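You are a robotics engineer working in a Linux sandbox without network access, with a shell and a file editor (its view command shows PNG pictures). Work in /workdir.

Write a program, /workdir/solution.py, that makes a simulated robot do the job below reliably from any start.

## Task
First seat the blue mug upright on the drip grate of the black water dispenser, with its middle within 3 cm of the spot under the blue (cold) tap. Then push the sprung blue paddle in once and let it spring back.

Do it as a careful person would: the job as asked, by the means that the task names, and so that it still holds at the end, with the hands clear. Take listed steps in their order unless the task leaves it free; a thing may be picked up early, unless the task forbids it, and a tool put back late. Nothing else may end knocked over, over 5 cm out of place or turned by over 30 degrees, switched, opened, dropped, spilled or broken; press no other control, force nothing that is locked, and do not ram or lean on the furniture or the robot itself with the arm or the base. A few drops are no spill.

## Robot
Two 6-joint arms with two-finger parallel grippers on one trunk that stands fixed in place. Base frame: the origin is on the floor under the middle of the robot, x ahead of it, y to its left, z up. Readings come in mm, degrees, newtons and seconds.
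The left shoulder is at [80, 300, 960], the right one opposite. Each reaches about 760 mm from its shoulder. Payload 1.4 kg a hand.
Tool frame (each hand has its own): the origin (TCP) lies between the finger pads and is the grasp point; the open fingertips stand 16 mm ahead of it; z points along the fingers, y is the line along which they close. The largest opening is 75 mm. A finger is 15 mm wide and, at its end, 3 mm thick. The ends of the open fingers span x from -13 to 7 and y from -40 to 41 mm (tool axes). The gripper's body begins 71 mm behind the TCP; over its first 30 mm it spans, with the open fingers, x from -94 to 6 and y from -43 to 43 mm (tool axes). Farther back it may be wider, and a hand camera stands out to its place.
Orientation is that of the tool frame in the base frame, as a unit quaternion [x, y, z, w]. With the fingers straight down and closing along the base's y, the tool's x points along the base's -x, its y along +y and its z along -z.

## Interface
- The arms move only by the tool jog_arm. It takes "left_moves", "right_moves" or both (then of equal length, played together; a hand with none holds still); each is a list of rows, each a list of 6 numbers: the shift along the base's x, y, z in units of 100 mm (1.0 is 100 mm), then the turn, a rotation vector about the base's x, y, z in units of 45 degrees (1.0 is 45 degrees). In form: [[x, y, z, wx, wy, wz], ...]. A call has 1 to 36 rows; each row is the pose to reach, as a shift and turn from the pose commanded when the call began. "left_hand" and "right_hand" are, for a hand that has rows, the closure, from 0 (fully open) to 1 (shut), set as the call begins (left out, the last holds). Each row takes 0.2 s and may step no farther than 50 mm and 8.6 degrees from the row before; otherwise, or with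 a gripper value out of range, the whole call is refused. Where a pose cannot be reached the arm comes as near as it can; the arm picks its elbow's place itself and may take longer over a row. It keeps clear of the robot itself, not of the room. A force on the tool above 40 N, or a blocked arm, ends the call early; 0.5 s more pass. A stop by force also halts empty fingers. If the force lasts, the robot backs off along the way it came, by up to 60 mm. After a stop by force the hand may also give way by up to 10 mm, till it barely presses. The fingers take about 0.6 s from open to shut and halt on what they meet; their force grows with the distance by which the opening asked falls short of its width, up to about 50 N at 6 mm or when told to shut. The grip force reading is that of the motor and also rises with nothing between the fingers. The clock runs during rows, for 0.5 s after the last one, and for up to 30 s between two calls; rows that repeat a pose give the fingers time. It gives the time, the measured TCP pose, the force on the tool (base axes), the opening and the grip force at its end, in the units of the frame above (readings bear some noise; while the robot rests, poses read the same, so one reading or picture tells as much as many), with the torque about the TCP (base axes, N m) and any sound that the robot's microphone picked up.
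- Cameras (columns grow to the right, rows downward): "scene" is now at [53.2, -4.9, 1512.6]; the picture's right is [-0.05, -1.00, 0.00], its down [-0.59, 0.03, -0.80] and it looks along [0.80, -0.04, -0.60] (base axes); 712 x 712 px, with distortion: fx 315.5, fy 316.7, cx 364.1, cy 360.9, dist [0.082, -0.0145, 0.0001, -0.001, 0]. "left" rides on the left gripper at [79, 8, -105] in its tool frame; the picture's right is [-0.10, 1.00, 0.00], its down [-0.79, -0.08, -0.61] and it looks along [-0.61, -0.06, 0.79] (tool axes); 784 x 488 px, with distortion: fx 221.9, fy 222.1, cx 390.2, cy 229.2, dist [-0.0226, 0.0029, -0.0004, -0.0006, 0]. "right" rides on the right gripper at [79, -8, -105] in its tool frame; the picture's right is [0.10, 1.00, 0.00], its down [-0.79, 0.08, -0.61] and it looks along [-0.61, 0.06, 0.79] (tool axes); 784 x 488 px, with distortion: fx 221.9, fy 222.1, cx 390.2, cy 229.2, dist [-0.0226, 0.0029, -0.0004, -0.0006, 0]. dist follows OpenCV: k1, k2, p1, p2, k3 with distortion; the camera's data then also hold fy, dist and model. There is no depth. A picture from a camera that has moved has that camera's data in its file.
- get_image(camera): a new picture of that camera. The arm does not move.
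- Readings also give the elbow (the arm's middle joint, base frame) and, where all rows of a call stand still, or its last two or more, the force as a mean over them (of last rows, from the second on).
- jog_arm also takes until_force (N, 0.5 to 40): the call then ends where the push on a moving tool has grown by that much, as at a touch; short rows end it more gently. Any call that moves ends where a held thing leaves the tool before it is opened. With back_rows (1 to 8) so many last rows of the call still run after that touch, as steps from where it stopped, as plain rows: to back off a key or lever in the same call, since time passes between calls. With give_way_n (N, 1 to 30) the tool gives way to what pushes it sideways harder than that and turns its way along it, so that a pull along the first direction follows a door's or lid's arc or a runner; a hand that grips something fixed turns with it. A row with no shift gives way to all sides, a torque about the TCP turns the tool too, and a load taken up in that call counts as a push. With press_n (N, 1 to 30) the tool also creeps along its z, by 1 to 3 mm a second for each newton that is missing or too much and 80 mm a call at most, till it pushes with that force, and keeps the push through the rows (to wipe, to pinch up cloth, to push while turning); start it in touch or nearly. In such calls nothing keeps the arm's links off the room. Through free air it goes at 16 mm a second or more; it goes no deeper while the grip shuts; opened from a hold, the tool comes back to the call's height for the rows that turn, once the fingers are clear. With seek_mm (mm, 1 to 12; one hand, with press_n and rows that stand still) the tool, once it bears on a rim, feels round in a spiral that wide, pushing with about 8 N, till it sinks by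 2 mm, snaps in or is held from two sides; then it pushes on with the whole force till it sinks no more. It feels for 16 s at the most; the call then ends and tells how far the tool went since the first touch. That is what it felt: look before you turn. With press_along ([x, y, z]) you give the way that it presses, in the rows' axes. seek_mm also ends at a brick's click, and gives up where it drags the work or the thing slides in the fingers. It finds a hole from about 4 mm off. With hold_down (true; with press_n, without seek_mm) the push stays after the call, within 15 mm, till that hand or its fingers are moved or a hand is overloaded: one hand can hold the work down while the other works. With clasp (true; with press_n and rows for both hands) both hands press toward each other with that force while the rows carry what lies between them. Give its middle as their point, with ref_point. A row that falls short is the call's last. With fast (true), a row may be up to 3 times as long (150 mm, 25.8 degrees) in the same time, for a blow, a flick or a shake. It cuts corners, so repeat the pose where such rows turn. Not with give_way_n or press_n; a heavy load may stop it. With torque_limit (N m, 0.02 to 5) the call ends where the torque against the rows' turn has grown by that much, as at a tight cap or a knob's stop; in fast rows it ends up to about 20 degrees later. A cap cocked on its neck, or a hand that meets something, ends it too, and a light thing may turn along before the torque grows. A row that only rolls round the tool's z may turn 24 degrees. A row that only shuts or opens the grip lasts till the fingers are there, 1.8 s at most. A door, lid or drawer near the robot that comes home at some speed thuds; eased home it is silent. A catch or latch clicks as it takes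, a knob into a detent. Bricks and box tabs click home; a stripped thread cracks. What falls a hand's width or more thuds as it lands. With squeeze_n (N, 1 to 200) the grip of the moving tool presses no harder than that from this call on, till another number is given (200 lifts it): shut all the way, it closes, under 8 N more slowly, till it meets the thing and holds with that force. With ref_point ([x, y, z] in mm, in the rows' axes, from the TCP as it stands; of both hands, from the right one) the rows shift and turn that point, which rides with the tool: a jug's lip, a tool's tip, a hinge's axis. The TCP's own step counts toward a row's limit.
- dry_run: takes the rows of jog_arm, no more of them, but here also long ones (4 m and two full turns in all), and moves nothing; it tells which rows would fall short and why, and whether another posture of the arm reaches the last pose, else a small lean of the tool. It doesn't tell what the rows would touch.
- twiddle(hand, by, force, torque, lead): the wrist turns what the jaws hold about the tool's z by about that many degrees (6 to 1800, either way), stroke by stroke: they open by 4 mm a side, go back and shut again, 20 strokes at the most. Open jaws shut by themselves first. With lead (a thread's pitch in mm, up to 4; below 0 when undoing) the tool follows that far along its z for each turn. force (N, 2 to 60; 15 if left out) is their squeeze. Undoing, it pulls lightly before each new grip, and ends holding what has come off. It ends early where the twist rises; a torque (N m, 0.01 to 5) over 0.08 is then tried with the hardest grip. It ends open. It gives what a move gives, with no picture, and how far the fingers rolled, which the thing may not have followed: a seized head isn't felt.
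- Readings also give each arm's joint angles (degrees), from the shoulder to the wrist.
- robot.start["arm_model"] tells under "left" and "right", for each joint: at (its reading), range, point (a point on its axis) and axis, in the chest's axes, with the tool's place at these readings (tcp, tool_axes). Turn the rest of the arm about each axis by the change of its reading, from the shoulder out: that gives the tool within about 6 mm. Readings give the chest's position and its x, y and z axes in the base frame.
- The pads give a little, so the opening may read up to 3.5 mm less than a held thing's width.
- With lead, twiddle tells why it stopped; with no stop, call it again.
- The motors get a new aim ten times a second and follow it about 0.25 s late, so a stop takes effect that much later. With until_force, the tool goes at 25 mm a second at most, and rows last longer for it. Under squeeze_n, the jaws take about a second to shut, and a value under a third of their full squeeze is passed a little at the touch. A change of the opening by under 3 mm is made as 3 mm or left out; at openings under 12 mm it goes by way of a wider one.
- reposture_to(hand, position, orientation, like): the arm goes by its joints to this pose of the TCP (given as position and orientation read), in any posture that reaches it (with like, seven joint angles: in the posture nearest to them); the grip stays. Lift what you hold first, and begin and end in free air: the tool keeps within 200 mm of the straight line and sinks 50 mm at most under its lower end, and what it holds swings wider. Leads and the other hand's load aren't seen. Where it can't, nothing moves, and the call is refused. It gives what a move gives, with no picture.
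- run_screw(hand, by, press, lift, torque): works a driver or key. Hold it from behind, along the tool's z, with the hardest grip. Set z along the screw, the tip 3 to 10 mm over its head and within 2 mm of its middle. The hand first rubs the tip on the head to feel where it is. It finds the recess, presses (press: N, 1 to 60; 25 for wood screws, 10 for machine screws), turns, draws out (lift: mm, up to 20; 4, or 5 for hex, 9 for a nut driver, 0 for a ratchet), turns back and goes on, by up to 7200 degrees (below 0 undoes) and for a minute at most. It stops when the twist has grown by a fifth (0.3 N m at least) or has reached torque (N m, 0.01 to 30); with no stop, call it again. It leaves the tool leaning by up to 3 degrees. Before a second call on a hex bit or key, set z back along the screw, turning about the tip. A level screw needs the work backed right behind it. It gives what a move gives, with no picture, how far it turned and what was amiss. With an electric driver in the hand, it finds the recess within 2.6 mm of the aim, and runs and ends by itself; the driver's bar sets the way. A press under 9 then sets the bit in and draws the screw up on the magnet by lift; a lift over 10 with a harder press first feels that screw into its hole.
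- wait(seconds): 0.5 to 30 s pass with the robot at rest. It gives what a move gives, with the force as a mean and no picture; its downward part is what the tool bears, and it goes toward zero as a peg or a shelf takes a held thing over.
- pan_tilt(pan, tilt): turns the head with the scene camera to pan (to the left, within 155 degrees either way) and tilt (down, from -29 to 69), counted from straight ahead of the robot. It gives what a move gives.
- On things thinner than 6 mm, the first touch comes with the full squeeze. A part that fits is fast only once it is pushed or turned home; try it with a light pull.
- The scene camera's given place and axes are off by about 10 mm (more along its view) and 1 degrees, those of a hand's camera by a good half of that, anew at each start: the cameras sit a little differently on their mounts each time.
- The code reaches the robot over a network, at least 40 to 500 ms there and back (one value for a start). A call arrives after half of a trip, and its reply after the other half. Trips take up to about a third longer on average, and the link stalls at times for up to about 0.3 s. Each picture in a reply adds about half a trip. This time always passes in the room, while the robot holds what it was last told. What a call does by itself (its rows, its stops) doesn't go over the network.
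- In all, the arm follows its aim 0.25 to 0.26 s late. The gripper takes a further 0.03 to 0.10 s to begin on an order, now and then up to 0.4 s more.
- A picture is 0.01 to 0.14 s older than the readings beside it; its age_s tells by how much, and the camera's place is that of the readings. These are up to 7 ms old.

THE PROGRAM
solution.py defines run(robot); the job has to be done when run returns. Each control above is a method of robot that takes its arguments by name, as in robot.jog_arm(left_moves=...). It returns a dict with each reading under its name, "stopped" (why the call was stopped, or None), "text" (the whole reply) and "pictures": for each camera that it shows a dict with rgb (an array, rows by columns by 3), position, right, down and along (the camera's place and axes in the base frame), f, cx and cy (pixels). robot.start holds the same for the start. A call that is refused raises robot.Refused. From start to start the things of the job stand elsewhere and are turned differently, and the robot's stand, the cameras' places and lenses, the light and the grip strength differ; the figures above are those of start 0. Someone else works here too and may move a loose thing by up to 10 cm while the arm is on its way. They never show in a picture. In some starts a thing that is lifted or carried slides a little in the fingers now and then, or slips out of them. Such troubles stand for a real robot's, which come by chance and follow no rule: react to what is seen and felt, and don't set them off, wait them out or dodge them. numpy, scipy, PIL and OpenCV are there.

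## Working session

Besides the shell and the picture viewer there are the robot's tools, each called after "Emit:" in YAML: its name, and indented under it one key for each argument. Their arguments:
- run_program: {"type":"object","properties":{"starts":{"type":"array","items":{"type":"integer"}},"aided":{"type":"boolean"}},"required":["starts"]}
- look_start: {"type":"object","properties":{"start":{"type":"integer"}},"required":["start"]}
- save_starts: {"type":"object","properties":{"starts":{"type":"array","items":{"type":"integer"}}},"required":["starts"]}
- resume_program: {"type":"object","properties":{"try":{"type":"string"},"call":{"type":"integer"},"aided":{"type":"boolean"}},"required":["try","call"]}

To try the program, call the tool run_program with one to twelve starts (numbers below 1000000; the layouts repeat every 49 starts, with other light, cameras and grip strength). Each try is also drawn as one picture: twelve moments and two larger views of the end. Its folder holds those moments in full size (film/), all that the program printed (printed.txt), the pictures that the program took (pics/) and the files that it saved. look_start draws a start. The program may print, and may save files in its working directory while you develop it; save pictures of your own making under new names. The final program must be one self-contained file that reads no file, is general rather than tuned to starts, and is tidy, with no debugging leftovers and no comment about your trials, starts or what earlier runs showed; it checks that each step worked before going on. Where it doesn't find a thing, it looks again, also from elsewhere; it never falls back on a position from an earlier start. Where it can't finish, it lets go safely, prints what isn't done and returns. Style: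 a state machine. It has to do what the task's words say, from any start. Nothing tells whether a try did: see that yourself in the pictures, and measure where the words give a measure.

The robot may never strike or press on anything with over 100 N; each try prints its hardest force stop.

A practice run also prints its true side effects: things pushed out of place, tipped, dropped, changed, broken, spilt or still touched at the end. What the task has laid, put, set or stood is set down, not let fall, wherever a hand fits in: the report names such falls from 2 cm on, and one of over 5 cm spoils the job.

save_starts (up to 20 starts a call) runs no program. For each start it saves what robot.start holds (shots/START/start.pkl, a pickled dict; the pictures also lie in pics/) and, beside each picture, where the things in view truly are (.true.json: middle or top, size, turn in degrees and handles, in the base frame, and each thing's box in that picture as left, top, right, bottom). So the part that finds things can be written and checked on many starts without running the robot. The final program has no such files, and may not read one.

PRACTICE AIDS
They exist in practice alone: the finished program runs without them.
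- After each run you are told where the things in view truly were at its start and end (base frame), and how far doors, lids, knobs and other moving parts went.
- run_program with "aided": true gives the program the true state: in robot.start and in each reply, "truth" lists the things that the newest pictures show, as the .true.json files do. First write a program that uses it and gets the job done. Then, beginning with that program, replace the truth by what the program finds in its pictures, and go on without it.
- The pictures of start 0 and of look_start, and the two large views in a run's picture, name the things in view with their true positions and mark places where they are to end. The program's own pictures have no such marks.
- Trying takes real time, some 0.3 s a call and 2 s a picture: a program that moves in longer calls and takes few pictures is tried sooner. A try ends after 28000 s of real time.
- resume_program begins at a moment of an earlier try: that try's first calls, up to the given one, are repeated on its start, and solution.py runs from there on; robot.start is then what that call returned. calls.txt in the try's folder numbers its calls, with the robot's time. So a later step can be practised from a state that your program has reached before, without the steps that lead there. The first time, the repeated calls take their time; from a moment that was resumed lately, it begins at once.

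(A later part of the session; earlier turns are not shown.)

```bash
cd /workdir; ls; ls runs; wc -l src/*; cat runs/008_start47/log.txt; cat runs/008_start47/calls.txt; ls runs/008_start47
```

```text
__pycache__
dev
mk.sh
pics
runs
shots
solution.py
src
start0
tab.py
002_start1
005_start16
006_start47
007_start13
007_start16
007_start47
008_start47
  455 src/a_vision.py
  291 src/b_arm.py
  398 src/c_job.py
   53 src/d_debug.py
 1197 total
[0.0] STATE survey None  | true [-142.7  -56.1] z-40 a-90 tilt0 pad-0.0
[2.1]    mv l 13 [-320.7  294.    70.7] y-39 p89 reach-13 clr123 cmd [-16.9 130.2  44.3] F [-3.8  0.5 -2.5] w 74.9 SHORT 
[3.7]    mv r 13 [-342.4 -303.7   71.5] y32 p89 reach-13 clr146 cmd [ -26.4 -131.5   43.5] F [-3.3 -0.6 -4.3] w 74.9 SHORT 
[3.7] STATE search right  | true [-142.7  -56.1] z-40 a-90 tilt0 pad-0.0
[3.7]    fit 1 cold1.00/1.00 hot1.00/1.00 tray0.80/1.00 nose0.90/1.00
[3.7]    fit 2 cold1.00/1.00 hot1.00/1.00 tray0.80/1.00 nose0.90/1.00 mug0.90/1.00
[3.7] STATE decide right  | true [-142.7  -56.1] z-40 a-90 tilt0 pad-0.0
[6.0]    mv r 14 [-342.3 -303.7   71.6] y28 p89 reach-13 clr146 cmd [ 89.2 240.7  43.4] F [-1.7 -0.9 -1. ] w 74.9 SHORT 
[6.0]    fit 3 cold0.00/0.00 hot0.04/0.06 tray0.23/0.33 nose0.70/0.70
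[7.0]    mv r 16 [-342.7 -303.8   72.1] y28 p89 reach-13 clr146 cmd [ 89.5 240.8  42.9] F [-4.6 -0.7 -2.9] w 74.9 SHORT 
[7.0]    fit 4 cold0.00/0.00 hot0.04/0.06 tray0.20/0.30 nose0.70/0.70
[8.1]    mv r 13 [-342.5 -303.7   72.3] y25 p89 reach-13 clr146 cmd [ 89.4 240.7  42.7] F [-0.6 -1.6 -0.9] w 74.9 SHORT 
[8.1]    fit 5 cold0.00/0.00 hot0.04/0.06 tray0.20/0.30 nose0.70/0.70
[9.1]    mv r 16 [-342.6 -303.6   72.3] y28 p89 reach-13 clr146 cmd [124.1 260.6  42.7] F [ 0.1 -0.3 -1. ] w 74.9 SHORT 
[9.1]    fit 6 cold0.00/0.00 hot0.04/0.06 tray0.20/0.30 nose0.70/0.70
[10.2]    mv r 23 [-342.6 -305.    72.4] y28 p89 reach-13 clr146 cmd [-44.3 -21.9  -0.1] F [ 2.2 -0.1  1.8] w 74.9 SHORT 
[11.0]    mv r 9 [-342.8 -305.1   72.4] y28 p89 reach-13 clr146 cmd [ -26.1 -130.1   42.6] F [1.5 0.7 0.2] w 74.9 SHORT 
[11.0] END [-141.7  -55.5  -40. ] a-91 lean0.0 | true [-142.7  -56.1] z-40 a-90 tilt0 pad-0.0 cpu 2
1 0.1 s get_image
2 2.1 s jog_arm
3 3.7 s jog_arm
4 3.8 s get_image
5 6.0 s jog_arm
6 6.1 s get_image
7 7.0 s jog_arm
8 7.1 s get_image
9 8.1 s jog_arm
10 8.2 s get_image
11 9.1 s jog_arm
12 9.2 s get_image
13 10.2 s jog_arm
14 11.0 s jog_arm
calls.txt
dbg001.jpg
dbg002.jpg
dbg003.jpg
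dbg004.jpg
dbg005.jpg
dbg006.jpg
film
film.png
log.txt
pics
printed.txt
solution.py
```

```bash
cd /workdir; cat src/a_vision.py
```

```text
"""Seat the blue mug under the cold tap of the water dispenser, then push the blue paddle once.

The mug is wider than the grip, so it is carried by its handle. The side of the shut fingers
first turns it on the counter until the handle faces the robot. A nearly level hand then pinches
the handle, sets the mug on the grate and, once the mug is seen to be in place, pushes the paddle.

Lengths are in mm and angles in degrees. Places are in the dispenser's frame: its origin is the
spot on the grate under the cold tap, x points into the dispenser, y to the left and z up. Every
picture is matched with the outlines of the dispenser, which corrects the pose read for its camera.
"""
from collections import Counter, namedtuple
from itertools import product

import cv2
import numpy as np
from scipy.ndimage import map_coordinates
from scipy.optimize import least_squares
from scipy.spatial.transform import Rotation

# ---------------------------------------------------------------------------------- geometry

X, Y, Z = np.eye(3)


def turn(vector):
    """The rotation matrix of a rotation vector."""
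    return Rotation.from_rotvec(vector, degrees=True).as_matrix()


def heading(angle):
    """Level unit vectors in the given directions."""
    angle = np.radians(angle)
    return np.stack([np.cos(angle), np.sin(angle), np.zeros_like(angle)], -1)


def bearing(vector):
    """The direction of vectors as seen from above."""
    return np.degrees(np.arctan2(vector[..., 1], vector[..., 0]))


def wrap(angle):
    return (angle + 180) % 360 - 180


def grid(*axes):
    """All combinations of the axes' values, one to a row."""
    return np.stack(np.meshgrid(*axes, indexing="ij"), -1).reshape(-1, len(axes)).astype(float)


def pointing(yaw, pitch):
    """Tool axes for fingers that point along yaw, dip by pitch and close sideways."""
    yaw, pitch = np.broadcast_arrays(yaw, np.radians(pitch))
    along = heading(yaw) * np.cos(pitch)[..., None] - Z * np.sin(pitch)[..., None]
    across = heading(yaw + 90.0)
    return np.stack([np.cross(across, along), across, along], -1)


class Pose(namedtuple("Pose", "p R")):
    """A position, and the axes of a frame there as the columns of a matrix."""

    def apply(self, points):
        return points @ self.R.T + self.p

    def __matmul__(self, other):
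        return Pose(self.apply(other.p), self.R @ other.R)

    def inverse(self):
        return Pose(-self.p @ self.R, self.R.T)

    def shifted(self, shift):
        return Pose(self.p + shift, self.R)

    def plus(self, step):
        """This pose after a step: a shift, and a rotation vector about its own origin."""
        return Pose(self.p + step[:3], turn(step[3:]) @ self.R)

    def minus(self, other):
        """The step that leads from the other pose to this one."""
        rotation = Rotation.from_matrix(self.R @ other.R.T)
        return np.r_[self.p - other.p, rotation.as_rotvec(degrees=True)]


def upright(position, yaw):
    return Pose(np.array(position, float), turn(yaw * Z))


def lean(pose):
    return np.degrees(np.arccos(np.clip(pose.R[2, 2], -1, 1)))


def rounded_box(low, high, radius):
    """Points whose convex hull is a box with rounded edges."""
    ball = grid(*[(-1, -0.4, 0.4, 1)] * 3)
    ball = np.r_[ball / np.linalg.norm(ball, axis=1)[:, None], np.eye(3), -np.eye(3)]
    corners = grid(*zip(np.add(low, radius), np.subtract(high, radius)))
    return (corners[:, None] + radius * ball).reshape(-1, 3)


# ------------------------------------------------------------------------ shapes of the things

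COUNTER_Z, COUNTER_X, NOSE_RADIUS = -40.0, -214.2, 21.7
TRAY_X = -52.0
PADDLE_X, PADDLE_LENGTH, PADDLE_SWING = -59.0, 116.0, 9.0
PADDLE_MIDDLE = np.array([-54.0, 0.0, 222.6])
PADDLE_HINGE = np.array([-52.0, 0.0, 282.0])
COLD_TO_HOT = 104.0 * Y
PADDLE = PADDLE_MIDDLE + rounded_box((-5, -20.8, -58), (5, 20.8, 58), 3)

# The mug's own frame lies in the middle of its foot, with x toward the handle.
MUG_RADIUS, MUG_HEIGHT = 39.0, 95.0
MUG_MIDDLE = np.array([19.0, 0.0, 47.5])  # of the whole mug, handle included
MUG_BODY = np.concatenate([radius * heading(np.arange(0.0, 360, 5)) + height * Z
                           for radius, height in ((31, 0), (35.4, 1.8), (37.1, 6), (39, 95))])
HANDLE = np.array([(45, 0, 79), (53, 0, 81), (61, 0, 78.5), (67, 0, 72), (70.5, 0, 63),
                   (71, 0, 54), (69.5, 0, 45), (65, 0, 36), (58, 0, 27), (50, 0, 20.5)])

# Edges of one open finger, in the tool frame.
FULLY_OPEN = 75.0
FINGERTIP = np.array([3.0, 0.0, 16.0])
FINGER_OUTER = np.array([(5.7, 40.9, 16), (2.7, 46.7, -5), (3.1, 56.3, -30), (5, 62.5, -50)])
FINGER_INNER = np.array([(5.7, 37.5, 16), (-8.5, 37.5, 10), (-75.5, 43.8, -55)])


def gripper_parts(opening):
    """Convex parts, in the tool frame, that cover the gripper in its own camera's picture."""
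    finger = np.array([(8, -2, 19), (8, 5, 19), (-15, -2, 17), (7, 33, -64), (7, -2, -70),
                       (-95, -2, -60), (-95, 31, -60)]) + opening / 2 * Y
    return finger, finger * (1, -1, 1), grid((-5, -95), (-55, 55), (-62, -130))


# ------------------------------------------------------------------------------------ vision

# Points along an edge, their outward normals in the picture, an image that falls by at least
# `step` across the edge, and the name of the moving thing that the edge belongs to, if any.
Edge = namedtuple("Edge", "points normals image step owner")
Match = namedtuple("Match", "mug paddle_angle share")


def soft(value, threshold, width):
    """From -1 well below the threshold to +1 well above it."""
    return np.clip((value - threshold) / width, -1, 1)


def camera_pose(picture):
    axes = np.c_[picture["right"], picture["down"], picture["along"]]
    return Pose(np.array(picture["position"], float), Rotation.from_matrix(axes).as_matrix())


class View:
    """A picture from a camera that sits at `mount` on a `carrier` whose pose is off by `error`."""

    def __init__(self, picture, carrier, mount=upright((0, 0, 0), 0), error=(0,) * 6):
        self.carrier, self.mount, self.error = carrier, mount, np.array(error, float)
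        self.focal = np.array([picture["f"], picture.get("fy", picture["f"])], float)
        self.centre = np.array([picture["cx"], picture["cy"]], float)
        self.distortion = np.array(picture.get("dist", np.zeros(5)), float)
        rgb = np.asarray(picture["rgb"], np.float32)
        self.grey, self.blue = rgb.mean(2), rgb[..., 2] - rgb[..., 0]
        self.smooth = cv2.GaussianBlur(rgb, (0, 0), 0.8)
        self.visible = np.ones(self.grey.shape, np.float32)
        r, g, b = np.moveaxis(self.smooth, 2, 0)
        tint = (b - r) / (b + r + 40)
        cast = np.median(np.r_[tint[abs(tint) < 0.12], 0])
        self.is_blue = soft(tint - cast, 0.13, 0.05)
        self.is_handle = np.minimum(self.is_blue, soft(r / (g + 1), 0.68, 0.1))
        self.is_cold = np.minimum(soft(b - r, 100, 30), soft(g - r, 60, 15))
        self.is_hot = np.minimum(soft(r - g, 100, 25), soft(r / (g + 1), 2.2, 0.4))

    def camera(self, error=None):
        return self.carrier.plus(self.error if error is None else error) @ self.mount

    def project(self, points, error=None):
        local = self.camera(error).inverse().apply(points)
        x, y = np.moveaxis(np.clip(local[..., :2] / np.maximum(local[..., 2:], 1), -3, 3), -1, 0)
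        k1, k2, p1, p2, k3 = self.distortion
        rr = np.minimum(x * x + y * y, 4.5)
        gain = 1 + rr * (k1 + rr * (k2 + rr * k3))
        return self.centre + self.focal * np.stack(
            [x * gain + 2 * p1 * x * y + p2 * (rr + 2 * x * x),
             y * gain + 2 * p2 * x * y + p1 * (rr + 2 * y * y)], -1)

    def rays(self, pixels):
        flat = ((np.asarray(pixels, float) - self.centre) / self.focal).reshape(-1, 1, 2)
        flat = cv2.undistortPoints(flat, np.eye(3), self.distortion)[:, 0]
        return np.c_[flat, np.ones(len(flat))] @ self.camera().R.T

    def sample(self, image, pixels):
        """The image at these pixels; zero where they are hidden or outside the picture."""
        return map_coordinates(image * self.visible, [pixels[..., 1], pixels[..., 0]], order=1)

    def silhouette(self, points):
        """An image that is 1 within the convex hull of the points and 0 elsewhere."""
        hull = cv2.convexHull(np.round(self.project(points)).astype(np.int32))
        return cv2.fillConvexPoly(np.zeros_like(self.visible), hull, 1.0)

    def hide(self, points):
        self.visible *= 1 - cv2.dilate(self.silhouette(points), np.ones((3, 3)))

    def outline(self, body, count):
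        """Evenly spaced points on the outline of a convex body, and their normals."""
        pixels = self.project(body)
        ring = cv2.convexHull(pixels.astype(np.float32), returnPoints=False)[:, 0]
        ring = np.r_[ring, ring[0]]
        sides = np.diff(pixels[ring], axis=0)
        lengths = np.hypot(*sides.T) + 1e-9
        starts = np.r_[0, np.cumsum(lengths)]
        along = (np.arange(count) + 0.5) / count * starts[-1]
        side = np.searchsorted(starts, along) - 1
        part = ((along - starts[side]) / lengths[side])[:, None]
        points = (1 - part) * body[ring[side]] + part * body[ring[side + 1]]
        normals = sides[side, ::-1] * (1, -1) / lengths[side, None]
        return points, normals * np.sign(np.sum(normals * (self.project(points) - pixels.mean(0))))

    def curve(self, points, outward):
        """The points of a curve, and their normals on the side that `outward` points to."""
        pixels = self.project(points)
        normals = np.gradient(pixels, axis=0)[:, ::-1] * (1, -1)
        normals /= np.hypot(*normals.T)[:, None] + 1e-9
        side = np.sum(normals * (self.project(points + outward) - pixels), 1)
        return points, normals * np.sign(side)[:, None]

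    def trace(self, edge, reach):
        """Look for an edge across its points: where it is, where found, and where in sight."""
        pixels = self.project(edge.points)
        offsets = np.arange(-reach - 1, reach + 1.01, 0.25)
        lines = pixels[:, None] + offsets[:, None] * edge.normals[:, None]
        values, open_ = self.sample(edge.image, lines), self.sample(1.0, lines) > 0.999
        falls = (values[:, :-8] - values[:, 8:]) * (open_[:, :-8] & open_[:, 8:])
        offsets, peak, height = offsets[4:-4], falls.argmax(1), falls.max(1)
        weights = np.maximum(falls - 0.7 * height[:, None], 0)
        weights *= abs(offsets - offsets[peak, None]) < 2
        shift = weights @ offsets / (weights.sum(1) + 1e-9)
        middle = open_.shape[1] // 2
        in_sight = open_[:, middle - 8:middle + 9].all(1)
        found = in_sight & (height > edge.step) & (abs(offsets[peak]) < reach)
        return pixels + shift[:, None] * edge.normals, found, in_sight

    def contrast(self, image, pixels, normals, depths):
        """How well outlines part an image's positive inside from its negative outside, to 1."""
        offsets = np.array(depths)[:, None, None] * normals
        pixels = pixels[..., None, :, :]
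        inside, outside = self.sample(image, pixels - offsets), self.sample(image, pixels + offsets)
        return (inside - outside).mean((-1, -2)) / 2


def fit_edges(view, edges_of, things_of, sigma, reaches):
    """Adjust the view's error and the poses of things until their edges lie on the picture's.

    `sigma` tells how far each unknown may stray: six for the view's error, then those from which
    `things_of` makes named poses. Returns these further unknowns and, for each edge, the shares
    of its points that agree with the picture and that are in sight.
    """
    sigma = np.array(sigma, float)
    free, prior = sigma > 0, view.error
    unknowns = np.zeros(len(sigma))
    for reach in reaches:
        things, pairs = things_of(unknowns[6:]), []
        for edge in edges_of(things).values():
            pixels, found, _ = view.trace(edge, reach)
            points = things[edge.owner].inverse().apply(edge.points) if edge.owner else edge.points
            pairs.append((edge.owner, points[found], edge.normals[found], pixels[found]))
        normals, pixels = (np.concatenate([pair[i] for pair in pairs]) for i in (2, 3))

        def residuals(scaled):
            unknowns[free] = scaled * sigma[free]
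            poses = things_of(unknowns[6:])
            placed = [poses[owner].apply(own) if owner else own for owner, own, _, _ in pairs]
            misses = view.project(np.concatenate(placed), prior + unknowns[:6]) - pixels
            misses = np.sum(misses * normals, 1) / (reach / 4)
            return np.r_[np.sign(misses) * np.sqrt(np.log1p(misses ** 2)), scaled]

        unknowns[free] = sigma[free] * least_squares(
            residuals, unknowns[free] / sigma[free], max_nfev=20, ftol=1e-4).x
        view.error = prior + unknowns[:6]
    share = {}
    for name, edge in edges_of(things_of(unknowns[6:])).items():
        pixels, found, in_sight = view.trace(edge, 3)
        near = np.linalg.norm(pixels - view.project(edge.points), axis=1) < 1.3
        share[name] = (np.mean(found & near), np.mean(in_sight))
    return unknowns[6:], share


def agrees(share, least=0.25):
    """Whether enough of an edge was in sight, and most of that lay where it should."""
    return share[0] >= least and share[0] >= 0.55 * share[1]


def scene_edges(view, things):
    """The edges of the paddles, the tray's foot, the counter's nose and, if given, the mug."""
    eye, mug = view.camera().p, things.get("mug")
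    cold = things["paddle"].apply(PADDLE - PADDLE_HINGE)
    foot = grid([TRAY_X], np.linspace(-55, 160, 30), [COUNTER_Z])
    nose = grid([COUNTER_X + NOSE_RADIUS], eye[1] + np.linspace(-400, 400, 60),
                [COUNTER_Z - NOSE_RADIUS])
    dx, _, dz = eye - nose[0]
    graze = np.arctan2(dz, dx) + np.arccos(min(1, NOSE_RADIUS / np.hypot(dx, dz)))
    graze = np.cos(graze) * X + np.sin(graze) * Z
    edges = {
        "cold": Edge(*view.outline(cold, 50), view.blue, 30, "paddle"),
        "hot": Edge(*view.outline(PADDLE + COLD_TO_HOT, 50), -view.blue, 30, None),
        "tray": Edge(*view.curve(foot, -X - Z), -view.grey, 20, None),
        "nose": Edge(*view.curve(nose + NOSE_RADIUS * graze, graze), view.grey, 20, None)}
    if mug:
        points, normals = view.outline(mug.apply(MUG_BODY), 90)
        low = mug.inverse().apply(points)[:, 2] < MUG_HEIGHT - 6
        front = bearing(mug.inverse().apply(eye)) + np.linspace(-55, 55, 20)
        rim, up = view.curve(mug.apply(MUG_RADIUS * heading(front) + MUG_HEIGHT * Z), mug.R[:, 2])
        edges["mug"] = Edge(np.r_[points[low], rim], np.r_[normals[low], up], view.blue, 12, "mug")
        tray = edges["tray"]
        shadow = view.silhouette(mug.apply(np.r_[MUG_BODY, HANDLE]))
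        clear = view.sample(shadow, view.project(tray.points)) == 0
        edges["tray"] = tray._replace(normals=tray.normals * clear[:, None])
    return edges


def match_scene(view, doubt, reaches, mug=None, mug_doubt=(0,) * 5, swing=0.0, swing_doubt=0.0):
    """Match the scene with a view whose pose is in doubt by (mm, degrees)."""
    def things_of(unknowns):
        things = {"paddle": Pose(PADDLE_HINGE, turn(-(swing + unknowns[5]) * Y))}
        if mug:
            things["mug"] = mug.plus(np.r_[unknowns[:5], 0])
        return things

    sigma = np.r_[np.repeat(doubt, 3), mug_doubt, swing_doubt]
    unknowns, share = fit_edges(view, lambda things: scene_edges(view, things), things_of,
                                sigma, reaches)
    return Match(things_of(unknowns).get("mug"), swing + unknowns[5], share)


def upright_bars(view, mask):
    """For each blob, the middle of the upright paddle that would look like it."""
    count, labels, stats, centres = cv2.connectedComponentsWithStats((mask > 0).astype(np.uint8))
    for label in range(1, count):
        if stats[label, cv2.CC_STAT_AREA] >= 120:
            rays = view.rays(np.r_[centres[label][None], np.argwhere(labels == label)[:, ::-1]])
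            rays /= np.hypot(rays[:, 0], rays[:, 1])[:, None]
            yield view.camera().p + rays[0] * (PADDLE_LENGTH + 5) / np.ptp(rays[:, 2])


def find_dispenser(picture):
    """The dispenser's frame in the base frame and the error of the camera's pose, or None."""
    camera = camera_pose(picture)
    plain = View(picture, camera)
    found = []
    for cold, hot in product(upright_bars(plain, plain.is_cold), upright_bars(plain, plain.is_hot)):
        if not 60 < np.linalg.norm(hot - cold) < 190 or abs(hot[2] - cold[2]) > 50:
            continue
        slope = hot - camera.p
        hot = camera.p + slope * (cold[2] - camera.p[2]) / slope[2]
        for yaw in bearing(hot - cold) - 90 + np.array([0, -8, 8]):
            view = View(picture, (upright(cold, yaw) @ upright(-PADDLE_MIDDLE, 0)).inverse() @ camera)
            view.carrier, view.mount = upright(PADDLE_MIDDLE, 0), view.carrier.shifted(-PADDLE_MIDDLE)
            share = match_scene(view, (30, 3), (16, 10, 6, 3, 2)).share
            if agrees(share["cold"], 0.6) and agrees(share["hot"], 0.6):
                found.append((sum(part for part, _ in share.values()), view.camera()))
    if not found:
        return None
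    seen = max(found, key=lambda item: item[0])[1]
    axes = turn(bearing((camera.R @ seen.R.T)[:, 0]) * Z)
    frame = Pose(camera.p - axes @ seen.p, axes)
    error = seen.minus(frame.inverse() @ camera)
    return (frame, error) if np.linalg.norm(error[3:]) < 5 else None


def centre_on_paddles(view, span):
    """Turn the view so that the paddles fall where their colours are, up to `span` pixels off."""
    shifts = grid(*[np.arange(-span, span + 1, 2)] * 2)
    score = 0
    for body, colour in ((PADDLE, view.is_cold), (PADDLE + COLD_TO_HOT, view.is_hot)):
        points, normals = view.outline(body, 40)
        score += view.contrast(colour, view.project(points) + shifts[:, None], normals, (2, 5))
    if score.max() > 0.4:
        middle = PADDLE_MIDDLE + COLD_TO_HOT / 2
        wanted = view.project(middle) + shifts[score.argmax()]
        scale = np.repeat((15.0, 3.0), 3)
        view.error = view.error + scale * least_squares(
            lambda step: np.r_[view.project(middle, view.error + scale * step) - wanted, step],
            np.zeros(6)).x


def handle_direction(view, mug):
    """The turn of the mug about its axis that fits the handle's colour best, and how well."""
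    angles = np.arange(-180.0, 180.0)
    points = (HANDLE[:, None] + grid((-1.5, 1.5), (-5, 0, 5), [0])).reshape(-1, 3)
    points = points @ turn(angles[:, None] * Z).transpose(0, 2, 1)
    pixels = view.project(mug.apply(points))
    behind = points[..., :2] @ mug.inverse().apply(view.camera().p)[:2] < MUG_RADIUS ** 2
    covered = view.sample(view.silhouette(mug.apply(MUG_BODY)), pixels)
    colour = np.where(covered > 0.5, view.sample(view.is_handle, pixels) * ~behind,
                      view.sample(0.25 + 0.75 * view.is_blue, pixels))
    score = colour.mean(1)
    offsets = wrap(angles - angles[score.argmax()])
    weights = np.maximum(score - score.max() + 0.15, 0) * (abs(offsets) < 20)
    return angles[score.argmax()] + weights @ offsets / weights.sum(), score.max()


def find_mug(view, doubt, near=None):
    """The mug where it stands on the counter or the grate, or None. Refines the view's error."""
    heights = (0,) if near is None else (-10, -5, 0, 5, 10)
    feet = np.r_[grid(np.arange(-212, -84, 4), np.arange(-700, 500, 4), np.add(heights, COUNTER_Z)),
                 grid(np.arange(-56, 36, 4), np.arange(-32, 140, 4), heights)]
    if near is not None:
        feet = feet[np.linalg.norm(feet - near, axis=1) < 140]
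    eye = view.camera().p
    ahead = heading(bearing(eye - feet))[:, None]
    aside = np.cross(Z, ahead)

    def colour(points):
        points = np.array(points, float)
        places = feet[:, None] + points[:, :1] * ahead + points[:, 1:2] * aside + points[:, 2:] * Z
        return view.sample(view.is_blue, view.project(places)).mean(1)

    score = colour(np.r_[grid([14], (-33, 33), (12, 30, 50, 70, 86)),
                         grid([34], (-16, 0, 16), (8, 45, 86))]) \
        - colour(np.r_[grid([6], (-44, 44), (12, 30, 50, 70, 86)),
                       grid([34], (-18, 0, 18), (-9, 102))])
    prior = view.error
    for _ in range(3):
        if not len(score) or score.max() < 0.5:
            break
        foot = feet[score.argmax()]
        score[np.linalg.norm(feet - foot, axis=1) < 40] = -1
        level = COUNTER_Z if foot[0] < TRAY_X - 20 else 0.0
        view.error = prior + (level - foot[2]) * np.r_[Z, 0, 0, 0]
        match = match_scene(view, doubt, (8, 5, 3, 2) if near is not None else (4, 3, 2),
                            upright((*foot[:2], level), 0), (10, 10, 0, 0, 0))
        if agrees(match.share["mug"], 0.35):
            angle, quality = handle_direction(view, match.mug)
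            if quality > 0.15:
                return upright(match.mug.p, angle)
    view.error = prior
    return None


def find_mount(picture, tool):
    """A hand camera's pose in the tool frame from where it shows the open fingers, or None."""
    view = View(picture, tool.inverse() @ camera_pose(picture))
    housing = view.project(grid([-16], np.arange(-8, 9), np.arange(-96, -88)))
    relative = view.smooth / [np.median(view.sample(view.smooth[..., c], housing)) + 1
                              for c in range(3)]
    r, g, b = np.moveaxis(relative, 2, 0)
    is_finger = np.minimum(soft((b - r) / (b + r + 0.1), -0.17, 0.15), soft(-g, -1.9, 0.6))
    edges = {}
    for side, (corners, outward) in product((1, -1), ((FINGER_OUTER, Y), (FINGER_INNER, -Y))):
        along = np.linspace(0.1, len(corners) - 1.1, 30)
        points = np.stack([np.interp(along, range(len(corners)), c) for c in corners.T], -1)
        edges[len(edges)] = Edge(*view.curve(points * (1, side, 1), side * outward),
                                 is_finger, 0.5, None)
    shifts = grid(np.arange(-20, 21, 2), np.arange(-14, 15, 2), np.arange(-24, 25, 2))
    score = sum(view.contrast(is_finger, view.project(edge.points[::2] - shifts[:, None]),
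                              edge.normals[::2], (3,)) for edge in edges.values())
    view.error[:3] = shifts[score.argmax()]
    _, share = fit_edges(view, lambda things: edges, lambda unknowns: {},
                         np.repeat((6.0, 0.6), 3), (5, 3, 2))
    return view.camera() if np.mean([part for part, _ in share.values()]) > 0.55 else None
```

```bash
cd /workdir; cat src/b_arm.py
```

```text
# -------------------------------------------------------------------------------------- arms

UPPER_ARM, FOREARM, WRIST_LINK, SHOULDER_OFFSET = 264.0, 252.0, 74.0, 20.0
WRIST = np.array([-44.0, 0.0, -167.0])  # where the last two joint axes meet, in the tool frame

# Boxes (low corner, high corner) that the hands keep out of.
FAR = 5000
OBSTACLES = np.array([
    ((COUNTER_X, -FAR, -FAR), (FAR, FAR, COUNTER_Z)),  # counter
    ((-55, -FAR, -FAR), (FAR, FAR, 0)),                # drip tray
    ((-52, -FAR, -FAR), (FAR, -69, FAR)),              # right wall of the bay
    ((-52, 173, -FAR), (FAR, FAR, FAR)),               # left wall of the bay
    ((-60, -25, 162), (FAR, 130, FAR)),                # paddles
    ((-60, -FAR, 290), (FAR, FAR, FAR)),               # head of the dispenser
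    ((-82, -FAR, -FAR), (FAR, -150, 10)),              # tray of the coffee machine
    ((-100, -FAR, 240), (FAR, -150, FAR)),             # head of the coffee machine
    ((-72, 275, -FAR), (FAR, FAR, FAR)),               # stacks of lids and cups
    ((-110, 400, -FAR), (FAR, FAR, FAR)),              # rack
], float)


def clearance(poses, opening):
    """The room between the hand and the fixtures, for one pose or for arrays of them."""
    half = opening / 2
    balls = np.array([(0, half + 1, 10, 7), (5, half + 27, -58, 2), (-92, half + 27, -60, 2),
                      (-80, 46, -73, 2), (0, 46, -73, 2), (82, 8, -109, 18), (*WRIST, 55)])
    balls = np.r_[balls, balls * (1, -1, 1, 1)]
    centres = (poses.p[..., None, :] + balls[:, :3] @ np.swapaxes(poses.R, -1, -2))[..., None, :]
    gaps = np.maximum(OBSTACLES[:, 0] - centres, centres - OBSTACLES[:, 1])
    distances = np.linalg.norm(np.maximum(gaps, 0), axis=-1) + np.minimum(gaps.max(-1), 0)
    return (distances.min(-1) - balls[:, 3]).min(-1)


class Interrupted(Exception):
    """A move ended before its last row."""


class Link:
    """The robot and its latest readings."""

    def __init__(self, robot):
        self.robot, self.readings = robot, dict(robot.start)

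    def call(self, control, **arguments):
        reply = getattr(self.robot, control)(**arguments)
        self.readings.update(reply)
        return reply

    def picture(self, camera):
        return self.robot.get_image(camera=camera)["pictures"][camera]

    def tool(self, side):
        return Pose(np.array(self.readings[side + "_position"], float),
                    Rotation.from_quat(self.readings[side + "_orientation"]).as_matrix())


class Arm:
    """One arm, moved by true poses of its tool in the dispenser's frame.

    `error` leads from the pose read to the true one and comes from the hand's camera. `lead` is
    how far the command lies beyond the pose wanted, against friction and the sag under a load.
    """

    def __init__(self, link, side, frame):
        self.link, self.side, self.frame = link, side, frame
        start = link.robot.start
        trunk = Pose(np.array(start["chest position"], float), np.array(start["chest axes"]).T)
        column, shoulder = trunk.apply(np.array(start["arm_model"][side]["point"][:2]))
        self.root = frame.inverse().apply(np.r_[column[:2], shoulder[2]])
        self.outward = np.sign(column[1])
        self.mount = link.tool(side).inverse() @ camera_pose(start["pictures"][side])
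        self.calibrated = self.located = self.parked = False
        self.error, self.lead, self.command = np.zeros(6), np.zeros(6), self.read()
        self.calibrate(start["pictures"][side])

    def read(self):
        return self.frame.inverse() @ self.link.tool(self.side)

    def pose(self):
        return self.read().plus(self.error)

    def opening(self):
        return self.link.readings[self.side + "_gripper_width"]

    def force(self):
        return np.array(self.link.readings[self.side + "_wrist_force"]) @ self.frame.R

    def reach(self, poses):
        """How far poses lie within the arm's workspace, for one pose or for arrays of them."""
        wrist = poses.p - self.error[:3] + poses.R @ WRIST - self.root
        radial, along = heading(bearing(wrist)), poses.R[..., 2]
        radius, forward = np.hypot(wrist[..., 0], wrist[..., 1]), np.sum(along * radial, -1)
        dip = np.arctan2(-along[..., 2], forward)
        out = radius - WRIST_LINK * np.cos(dip) - SHOULDER_OFFSET
        up = wrist[..., 2] + WRIST_LINK * np.sin(dip)
        span = np.hypot(out, up)
        cosine = (span ** 2 + FOREARM ** 2 - UPPER_ARM ** 2) / (2 * span * FOREARM)
        bend = np.degrees(dip + np.arctan2(up, out) - np.arccos(np.clip(cosine, -1, 1)))
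        swivel = np.degrees(np.arccos(np.clip(np.hypot(forward, along[..., 2]), 0, 1)))
        return np.min([UPPER_ARM + FOREARM - span, span - 130, radius - 70,
                       2 * (95 - bend), 2 * (bend + 70), 2 * (78 - swivel)], 0)

    def calibrate(self, picture):
        if not self.calibrated and self.opening() > FULLY_OPEN - 1:
            mount = find_mount(picture, self.link.tool(self.side))
            if mount:
                self.mount, self.calibrated = mount, True

    def view(self):
        picture = self.link.picture(self.side)
        self.calibrate(picture)
        view = View(picture, self.read(), self.mount, self.error)
        for part in gripper_parts(self.opening()):
            view.hide(self.pose().apply(part))
        return view

    def play(self, commands, opening=None):
        """Send commanded poses as rows."""
        self.parked = False
        for first in range(0, len(commands), 36):
            batch = commands[first:first + 36]
            steps = np.array([command.minus(self.command) for command in batch])
            rows = np.c_[steps[:, :3] @ self.frame.R.T / 100, steps[:, 3:] @ self.frame.R.T / 45]
            arguments = {self.side + "_moves": rows.tolist()}
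            if opening is not None:
                arguments[self.side + "_hand"] = 1 - opening / FULLY_OPEN
            stopped = self.link.call("jog_arm", **arguments)["stopped"]
            self.command = self.read().plus(self.lead) if stopped else batch[-1]
            if stopped:
                raise Interrupted(f"{self.side} arm: {stopped}")

    def follow(self, poses, stride, lead=None, opening=None):
        """Go through the poses at `stride` mm a row, with a new lead and opening if given."""
        if lead is not None:
            self.lead = np.zeros(6) + lead
        commands = [self.command]
        for pose in poses:
            last = commands[-1]
            step = pose.plus(-self.error).plus(self.lead).minus(last)
            rows = int(max(np.linalg.norm(step[:3]) / stride, np.linalg.norm(step[3:]) / 7)) + 1
            commands += [last.plus(step * row / rows) for row in range(1, rows + 1)]
        self.play(commands[1:], opening)

    def settle(self, pose, tolerance=2.0, tries=3):
        """Take up what the soft joints lag behind the pose."""
        for _ in range(tries):
            miss = pose.minus(self.pose())
            if np.linalg.norm(miss[:3]) < tolerance and np.linalg.norm(miss[3:]) < tolerance / 2:
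                break
            self.follow([pose], 12, self.lead + 0.9 * np.clip(miss, -12, 12))

    def grip(self, opening):
        self.play([self.command] * 3, opening)

    def relax(self):
        """Forget the lead of a hand that is empty and in free air."""
        if np.linalg.norm(self.command.minus(self.read())[:3]) > 12:
            self.command = self.read()
        self.lead = np.zeros(6)

    def aloft(self, pose):
        """The nearest pose from which the hand passes above the mug and before the machines."""
        pose = Pose(np.array([min(pose.p[0], -200), pose.p[1], max(pose.p[2], 115)]), pose.R)
        for _ in range(10):
            if self.reach(pose) < 15 and np.linalg.norm(pose.p - self.root) > 450:
                pose = pose.shifted(10 * heading(bearing(self.root - pose.p)))
        return pose

    def travel(self, pose, opening=None):
        """Take the empty hand from one free pose to another."""
        self.relax()
        self.follow([self.aloft(self.pose()), self.aloft(pose), pose], 35, opening=opening)

    def back_off(self, distance):
        """Draw the fingers straight back, level, from what they were at."""
        pose = self.pose()
        self.follow([pose.shifted(-distance * heading(bearing(pose.R[:, 2])))], 15, 0)

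    def park(self):
        """Rest the hand near its shoulder, out of the other's way and of the head's sight."""
        if self.parked:
            return
        for swing in (30, 15, 0, -15, -30):
            yaw = self.outward * swing - bearing(self.frame.R[:, 0])
            pose = Pose(np.r_[self.root[:2], 115] + 260 * heading(yaw), pointing(yaw, 70))
            if pose.p[0] < COUNTER_X - 20:
                break
        self.travel(pose, FULLY_OPEN)
        self.parked = True


# ---------------------------------------------------------------------------------- planning

PINCH = Pose(np.array([61.0, 0.0, 58.0]), pointing(180.0, 13.0))  # the tool in the mug's frame
HANDLE_WIDTHS = (7.0, 19.0)  # openings at which the fingers hold the handle
LOOSE = 36.0                 # an opening that frees the handle and fits before the bay
BAR = HANDLE[5]              # where the handle stands out farthest
TURN_CENTRE = 24.0           # pushed at the bar, a mug turns about a point so far beyond its axis
TOLERANCE = 30.0             # of the mug's middle from the spot under the tap
PUSH_POINT = np.array([PADDLE_X, 0.0, 184.0])

Sweep = namedtuple("Sweep", "arm angle inward slants pitch")


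def merit(arm, poses, opening):
    """How comfortably the arm takes poses; below zero it can't."""
    return np.minimum(arm.reach(poses) - 2, clearance(poses, opening) - 4)


def pinch_opening(mug):
    return FULLY_OPEN if clearance(mug @ PINCH, FULLY_OPEN) > 8 else LOOSE


def pinch_merit(arm, mug):
    return merit(arm, mug @ PINCH, LOOSE)


def plan_seat(arm):
    """The merit and the pose of the best place on the grate for a mug that this arm holds."""
    def rate(mug):
        off = max(np.hypot(*mug.p[:2]), np.hypot(*mug.apply(MUG_MIDDLE)[:2]))
        hand = mug @ PINCH
        return min(merit(arm, hand, LOOSE), merit(arm, hand.shifted(20 * Z), LOOSE),
                   1.3 * (TOLERANCE - 3 - off)) - 0.1 * off

    seats = [upright((x, y, 0), 180 + yaw)
             for x, y, yaw in grid(range(-6, 12, 2), range(-9, 13, 3), range(-35, 36, 5))]
    best = max(seats, key=rate)
    return rate(best), best


def plan_handover(giver, takers):
    """A place on the counter that the arm holding the mug and one of the takers both reach."""
    places = [upright((-145, y, COUNTER_Z), 180 + yaw)
              for y, yaw in grid(range(-400, 301, 20), range(-30, 31, 10))]
    return max(places, key=lambda mug: min(giver.reach((mug @ PINCH).shifted(25 * Z)),
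                                           max(taker.reach(mug @ PINCH) for taker in takers)))


def sweep_path(sweep, mug):
    """The tool poses that push the handle round by the sweep's angle, and the mug after them.

    The bar follows a spiral that closes by `inward` per unit of arc, while the slant of the
    fingers against the handle's plane changes from the first of `slants` to the second.
    """
    sense, part = np.sign(sweep.angle), np.linspace(0, 1, 13)
    yaws = bearing(mug.R[:, 0]) + sweep.angle * part
    radius, outward = BAR[0] + TURN_CENTRE, heading(yaws)
    drift = sweep.inward * radius * sense * np.cross(Z, outward - outward[0])
    centres = mug.p - TURN_CENTRE * outward[0] + drift
    axes = pointing(yaws + 180 + sense * np.interp(part, (0, 1), sweep.slants), sweep.pitch)
    tool = centres + radius * outward + (BAR[2] + 2) * Z + axes @ (0, 8 * sense, 6)
    tool[0] += 14 * sense * axes[0, :, 1]
    return Pose(tool, axes), upright(centres[-1] + TURN_CENTRE * outward[-1], yaws[-1])


def plan_sweep(arms, takers, mug):
    """The sweep after which one of the takers best pinches the handle, or None if none helps."""
    away = wrap(180 - bearing(mug.R[:, 0]))
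    best_score, best = -np.inf, None
    for arm, rest, inward, first, last, pitch in product(
            arms, (-100, -70, -45, -30, -15, 0, 15, 30, 45, 70, 100), (0.12, 0.25, 0.45),
            (35, 45, 55, 65, 75), (5, 20, 35), (14, 22, 30)):
        angle = away - rest
        if not 20 <= abs(angle) <= 125 or abs(rest) > max(abs(away) - 15, 15):
            continue
        sweep = Sweep(arm, angle, inward, (first, last), pitch)
        path, after = sweep_path(sweep, mug)
        ease = merit(arm, path, 0).min()
        if ease < 0:
            continue
        taker = max(min(pinch_merit(other, after), 25) + 4 * (other is arm) for other in takers)
        score = (2 * min(ease, 14) + taker - 0.25 * abs(rest) - 0.3 * abs(first - 40)
                 - 0.1 * abs(last - 20) - 0.25 * abs(after.p[0] + 140))
        if score > best_score:
            best_score, best = score, sweep
    return best


def plan_push(arm):
    """The merit and the pose of the best way for this arm to touch the cold paddle."""
    def rate(pose):
        slant = np.linalg.norm(pose.R[:, 2] - pointing(0.0, -8.0)[:, 2])
        return min(arm.reach(pose.shifted(30 * X)), 25) - 20 * slant

    touches = [Pose(PUSH_POINT - axes @ FINGERTIP, axes)
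               for axes in pointing(*grid(range(-30, 31, 5), (-14, -8, 0, 8)).T)]
    best = max(touches, key=rate)
    return rate(best) - 0.3 * abs(bearing(PUSH_POINT - arm.root)), best
```

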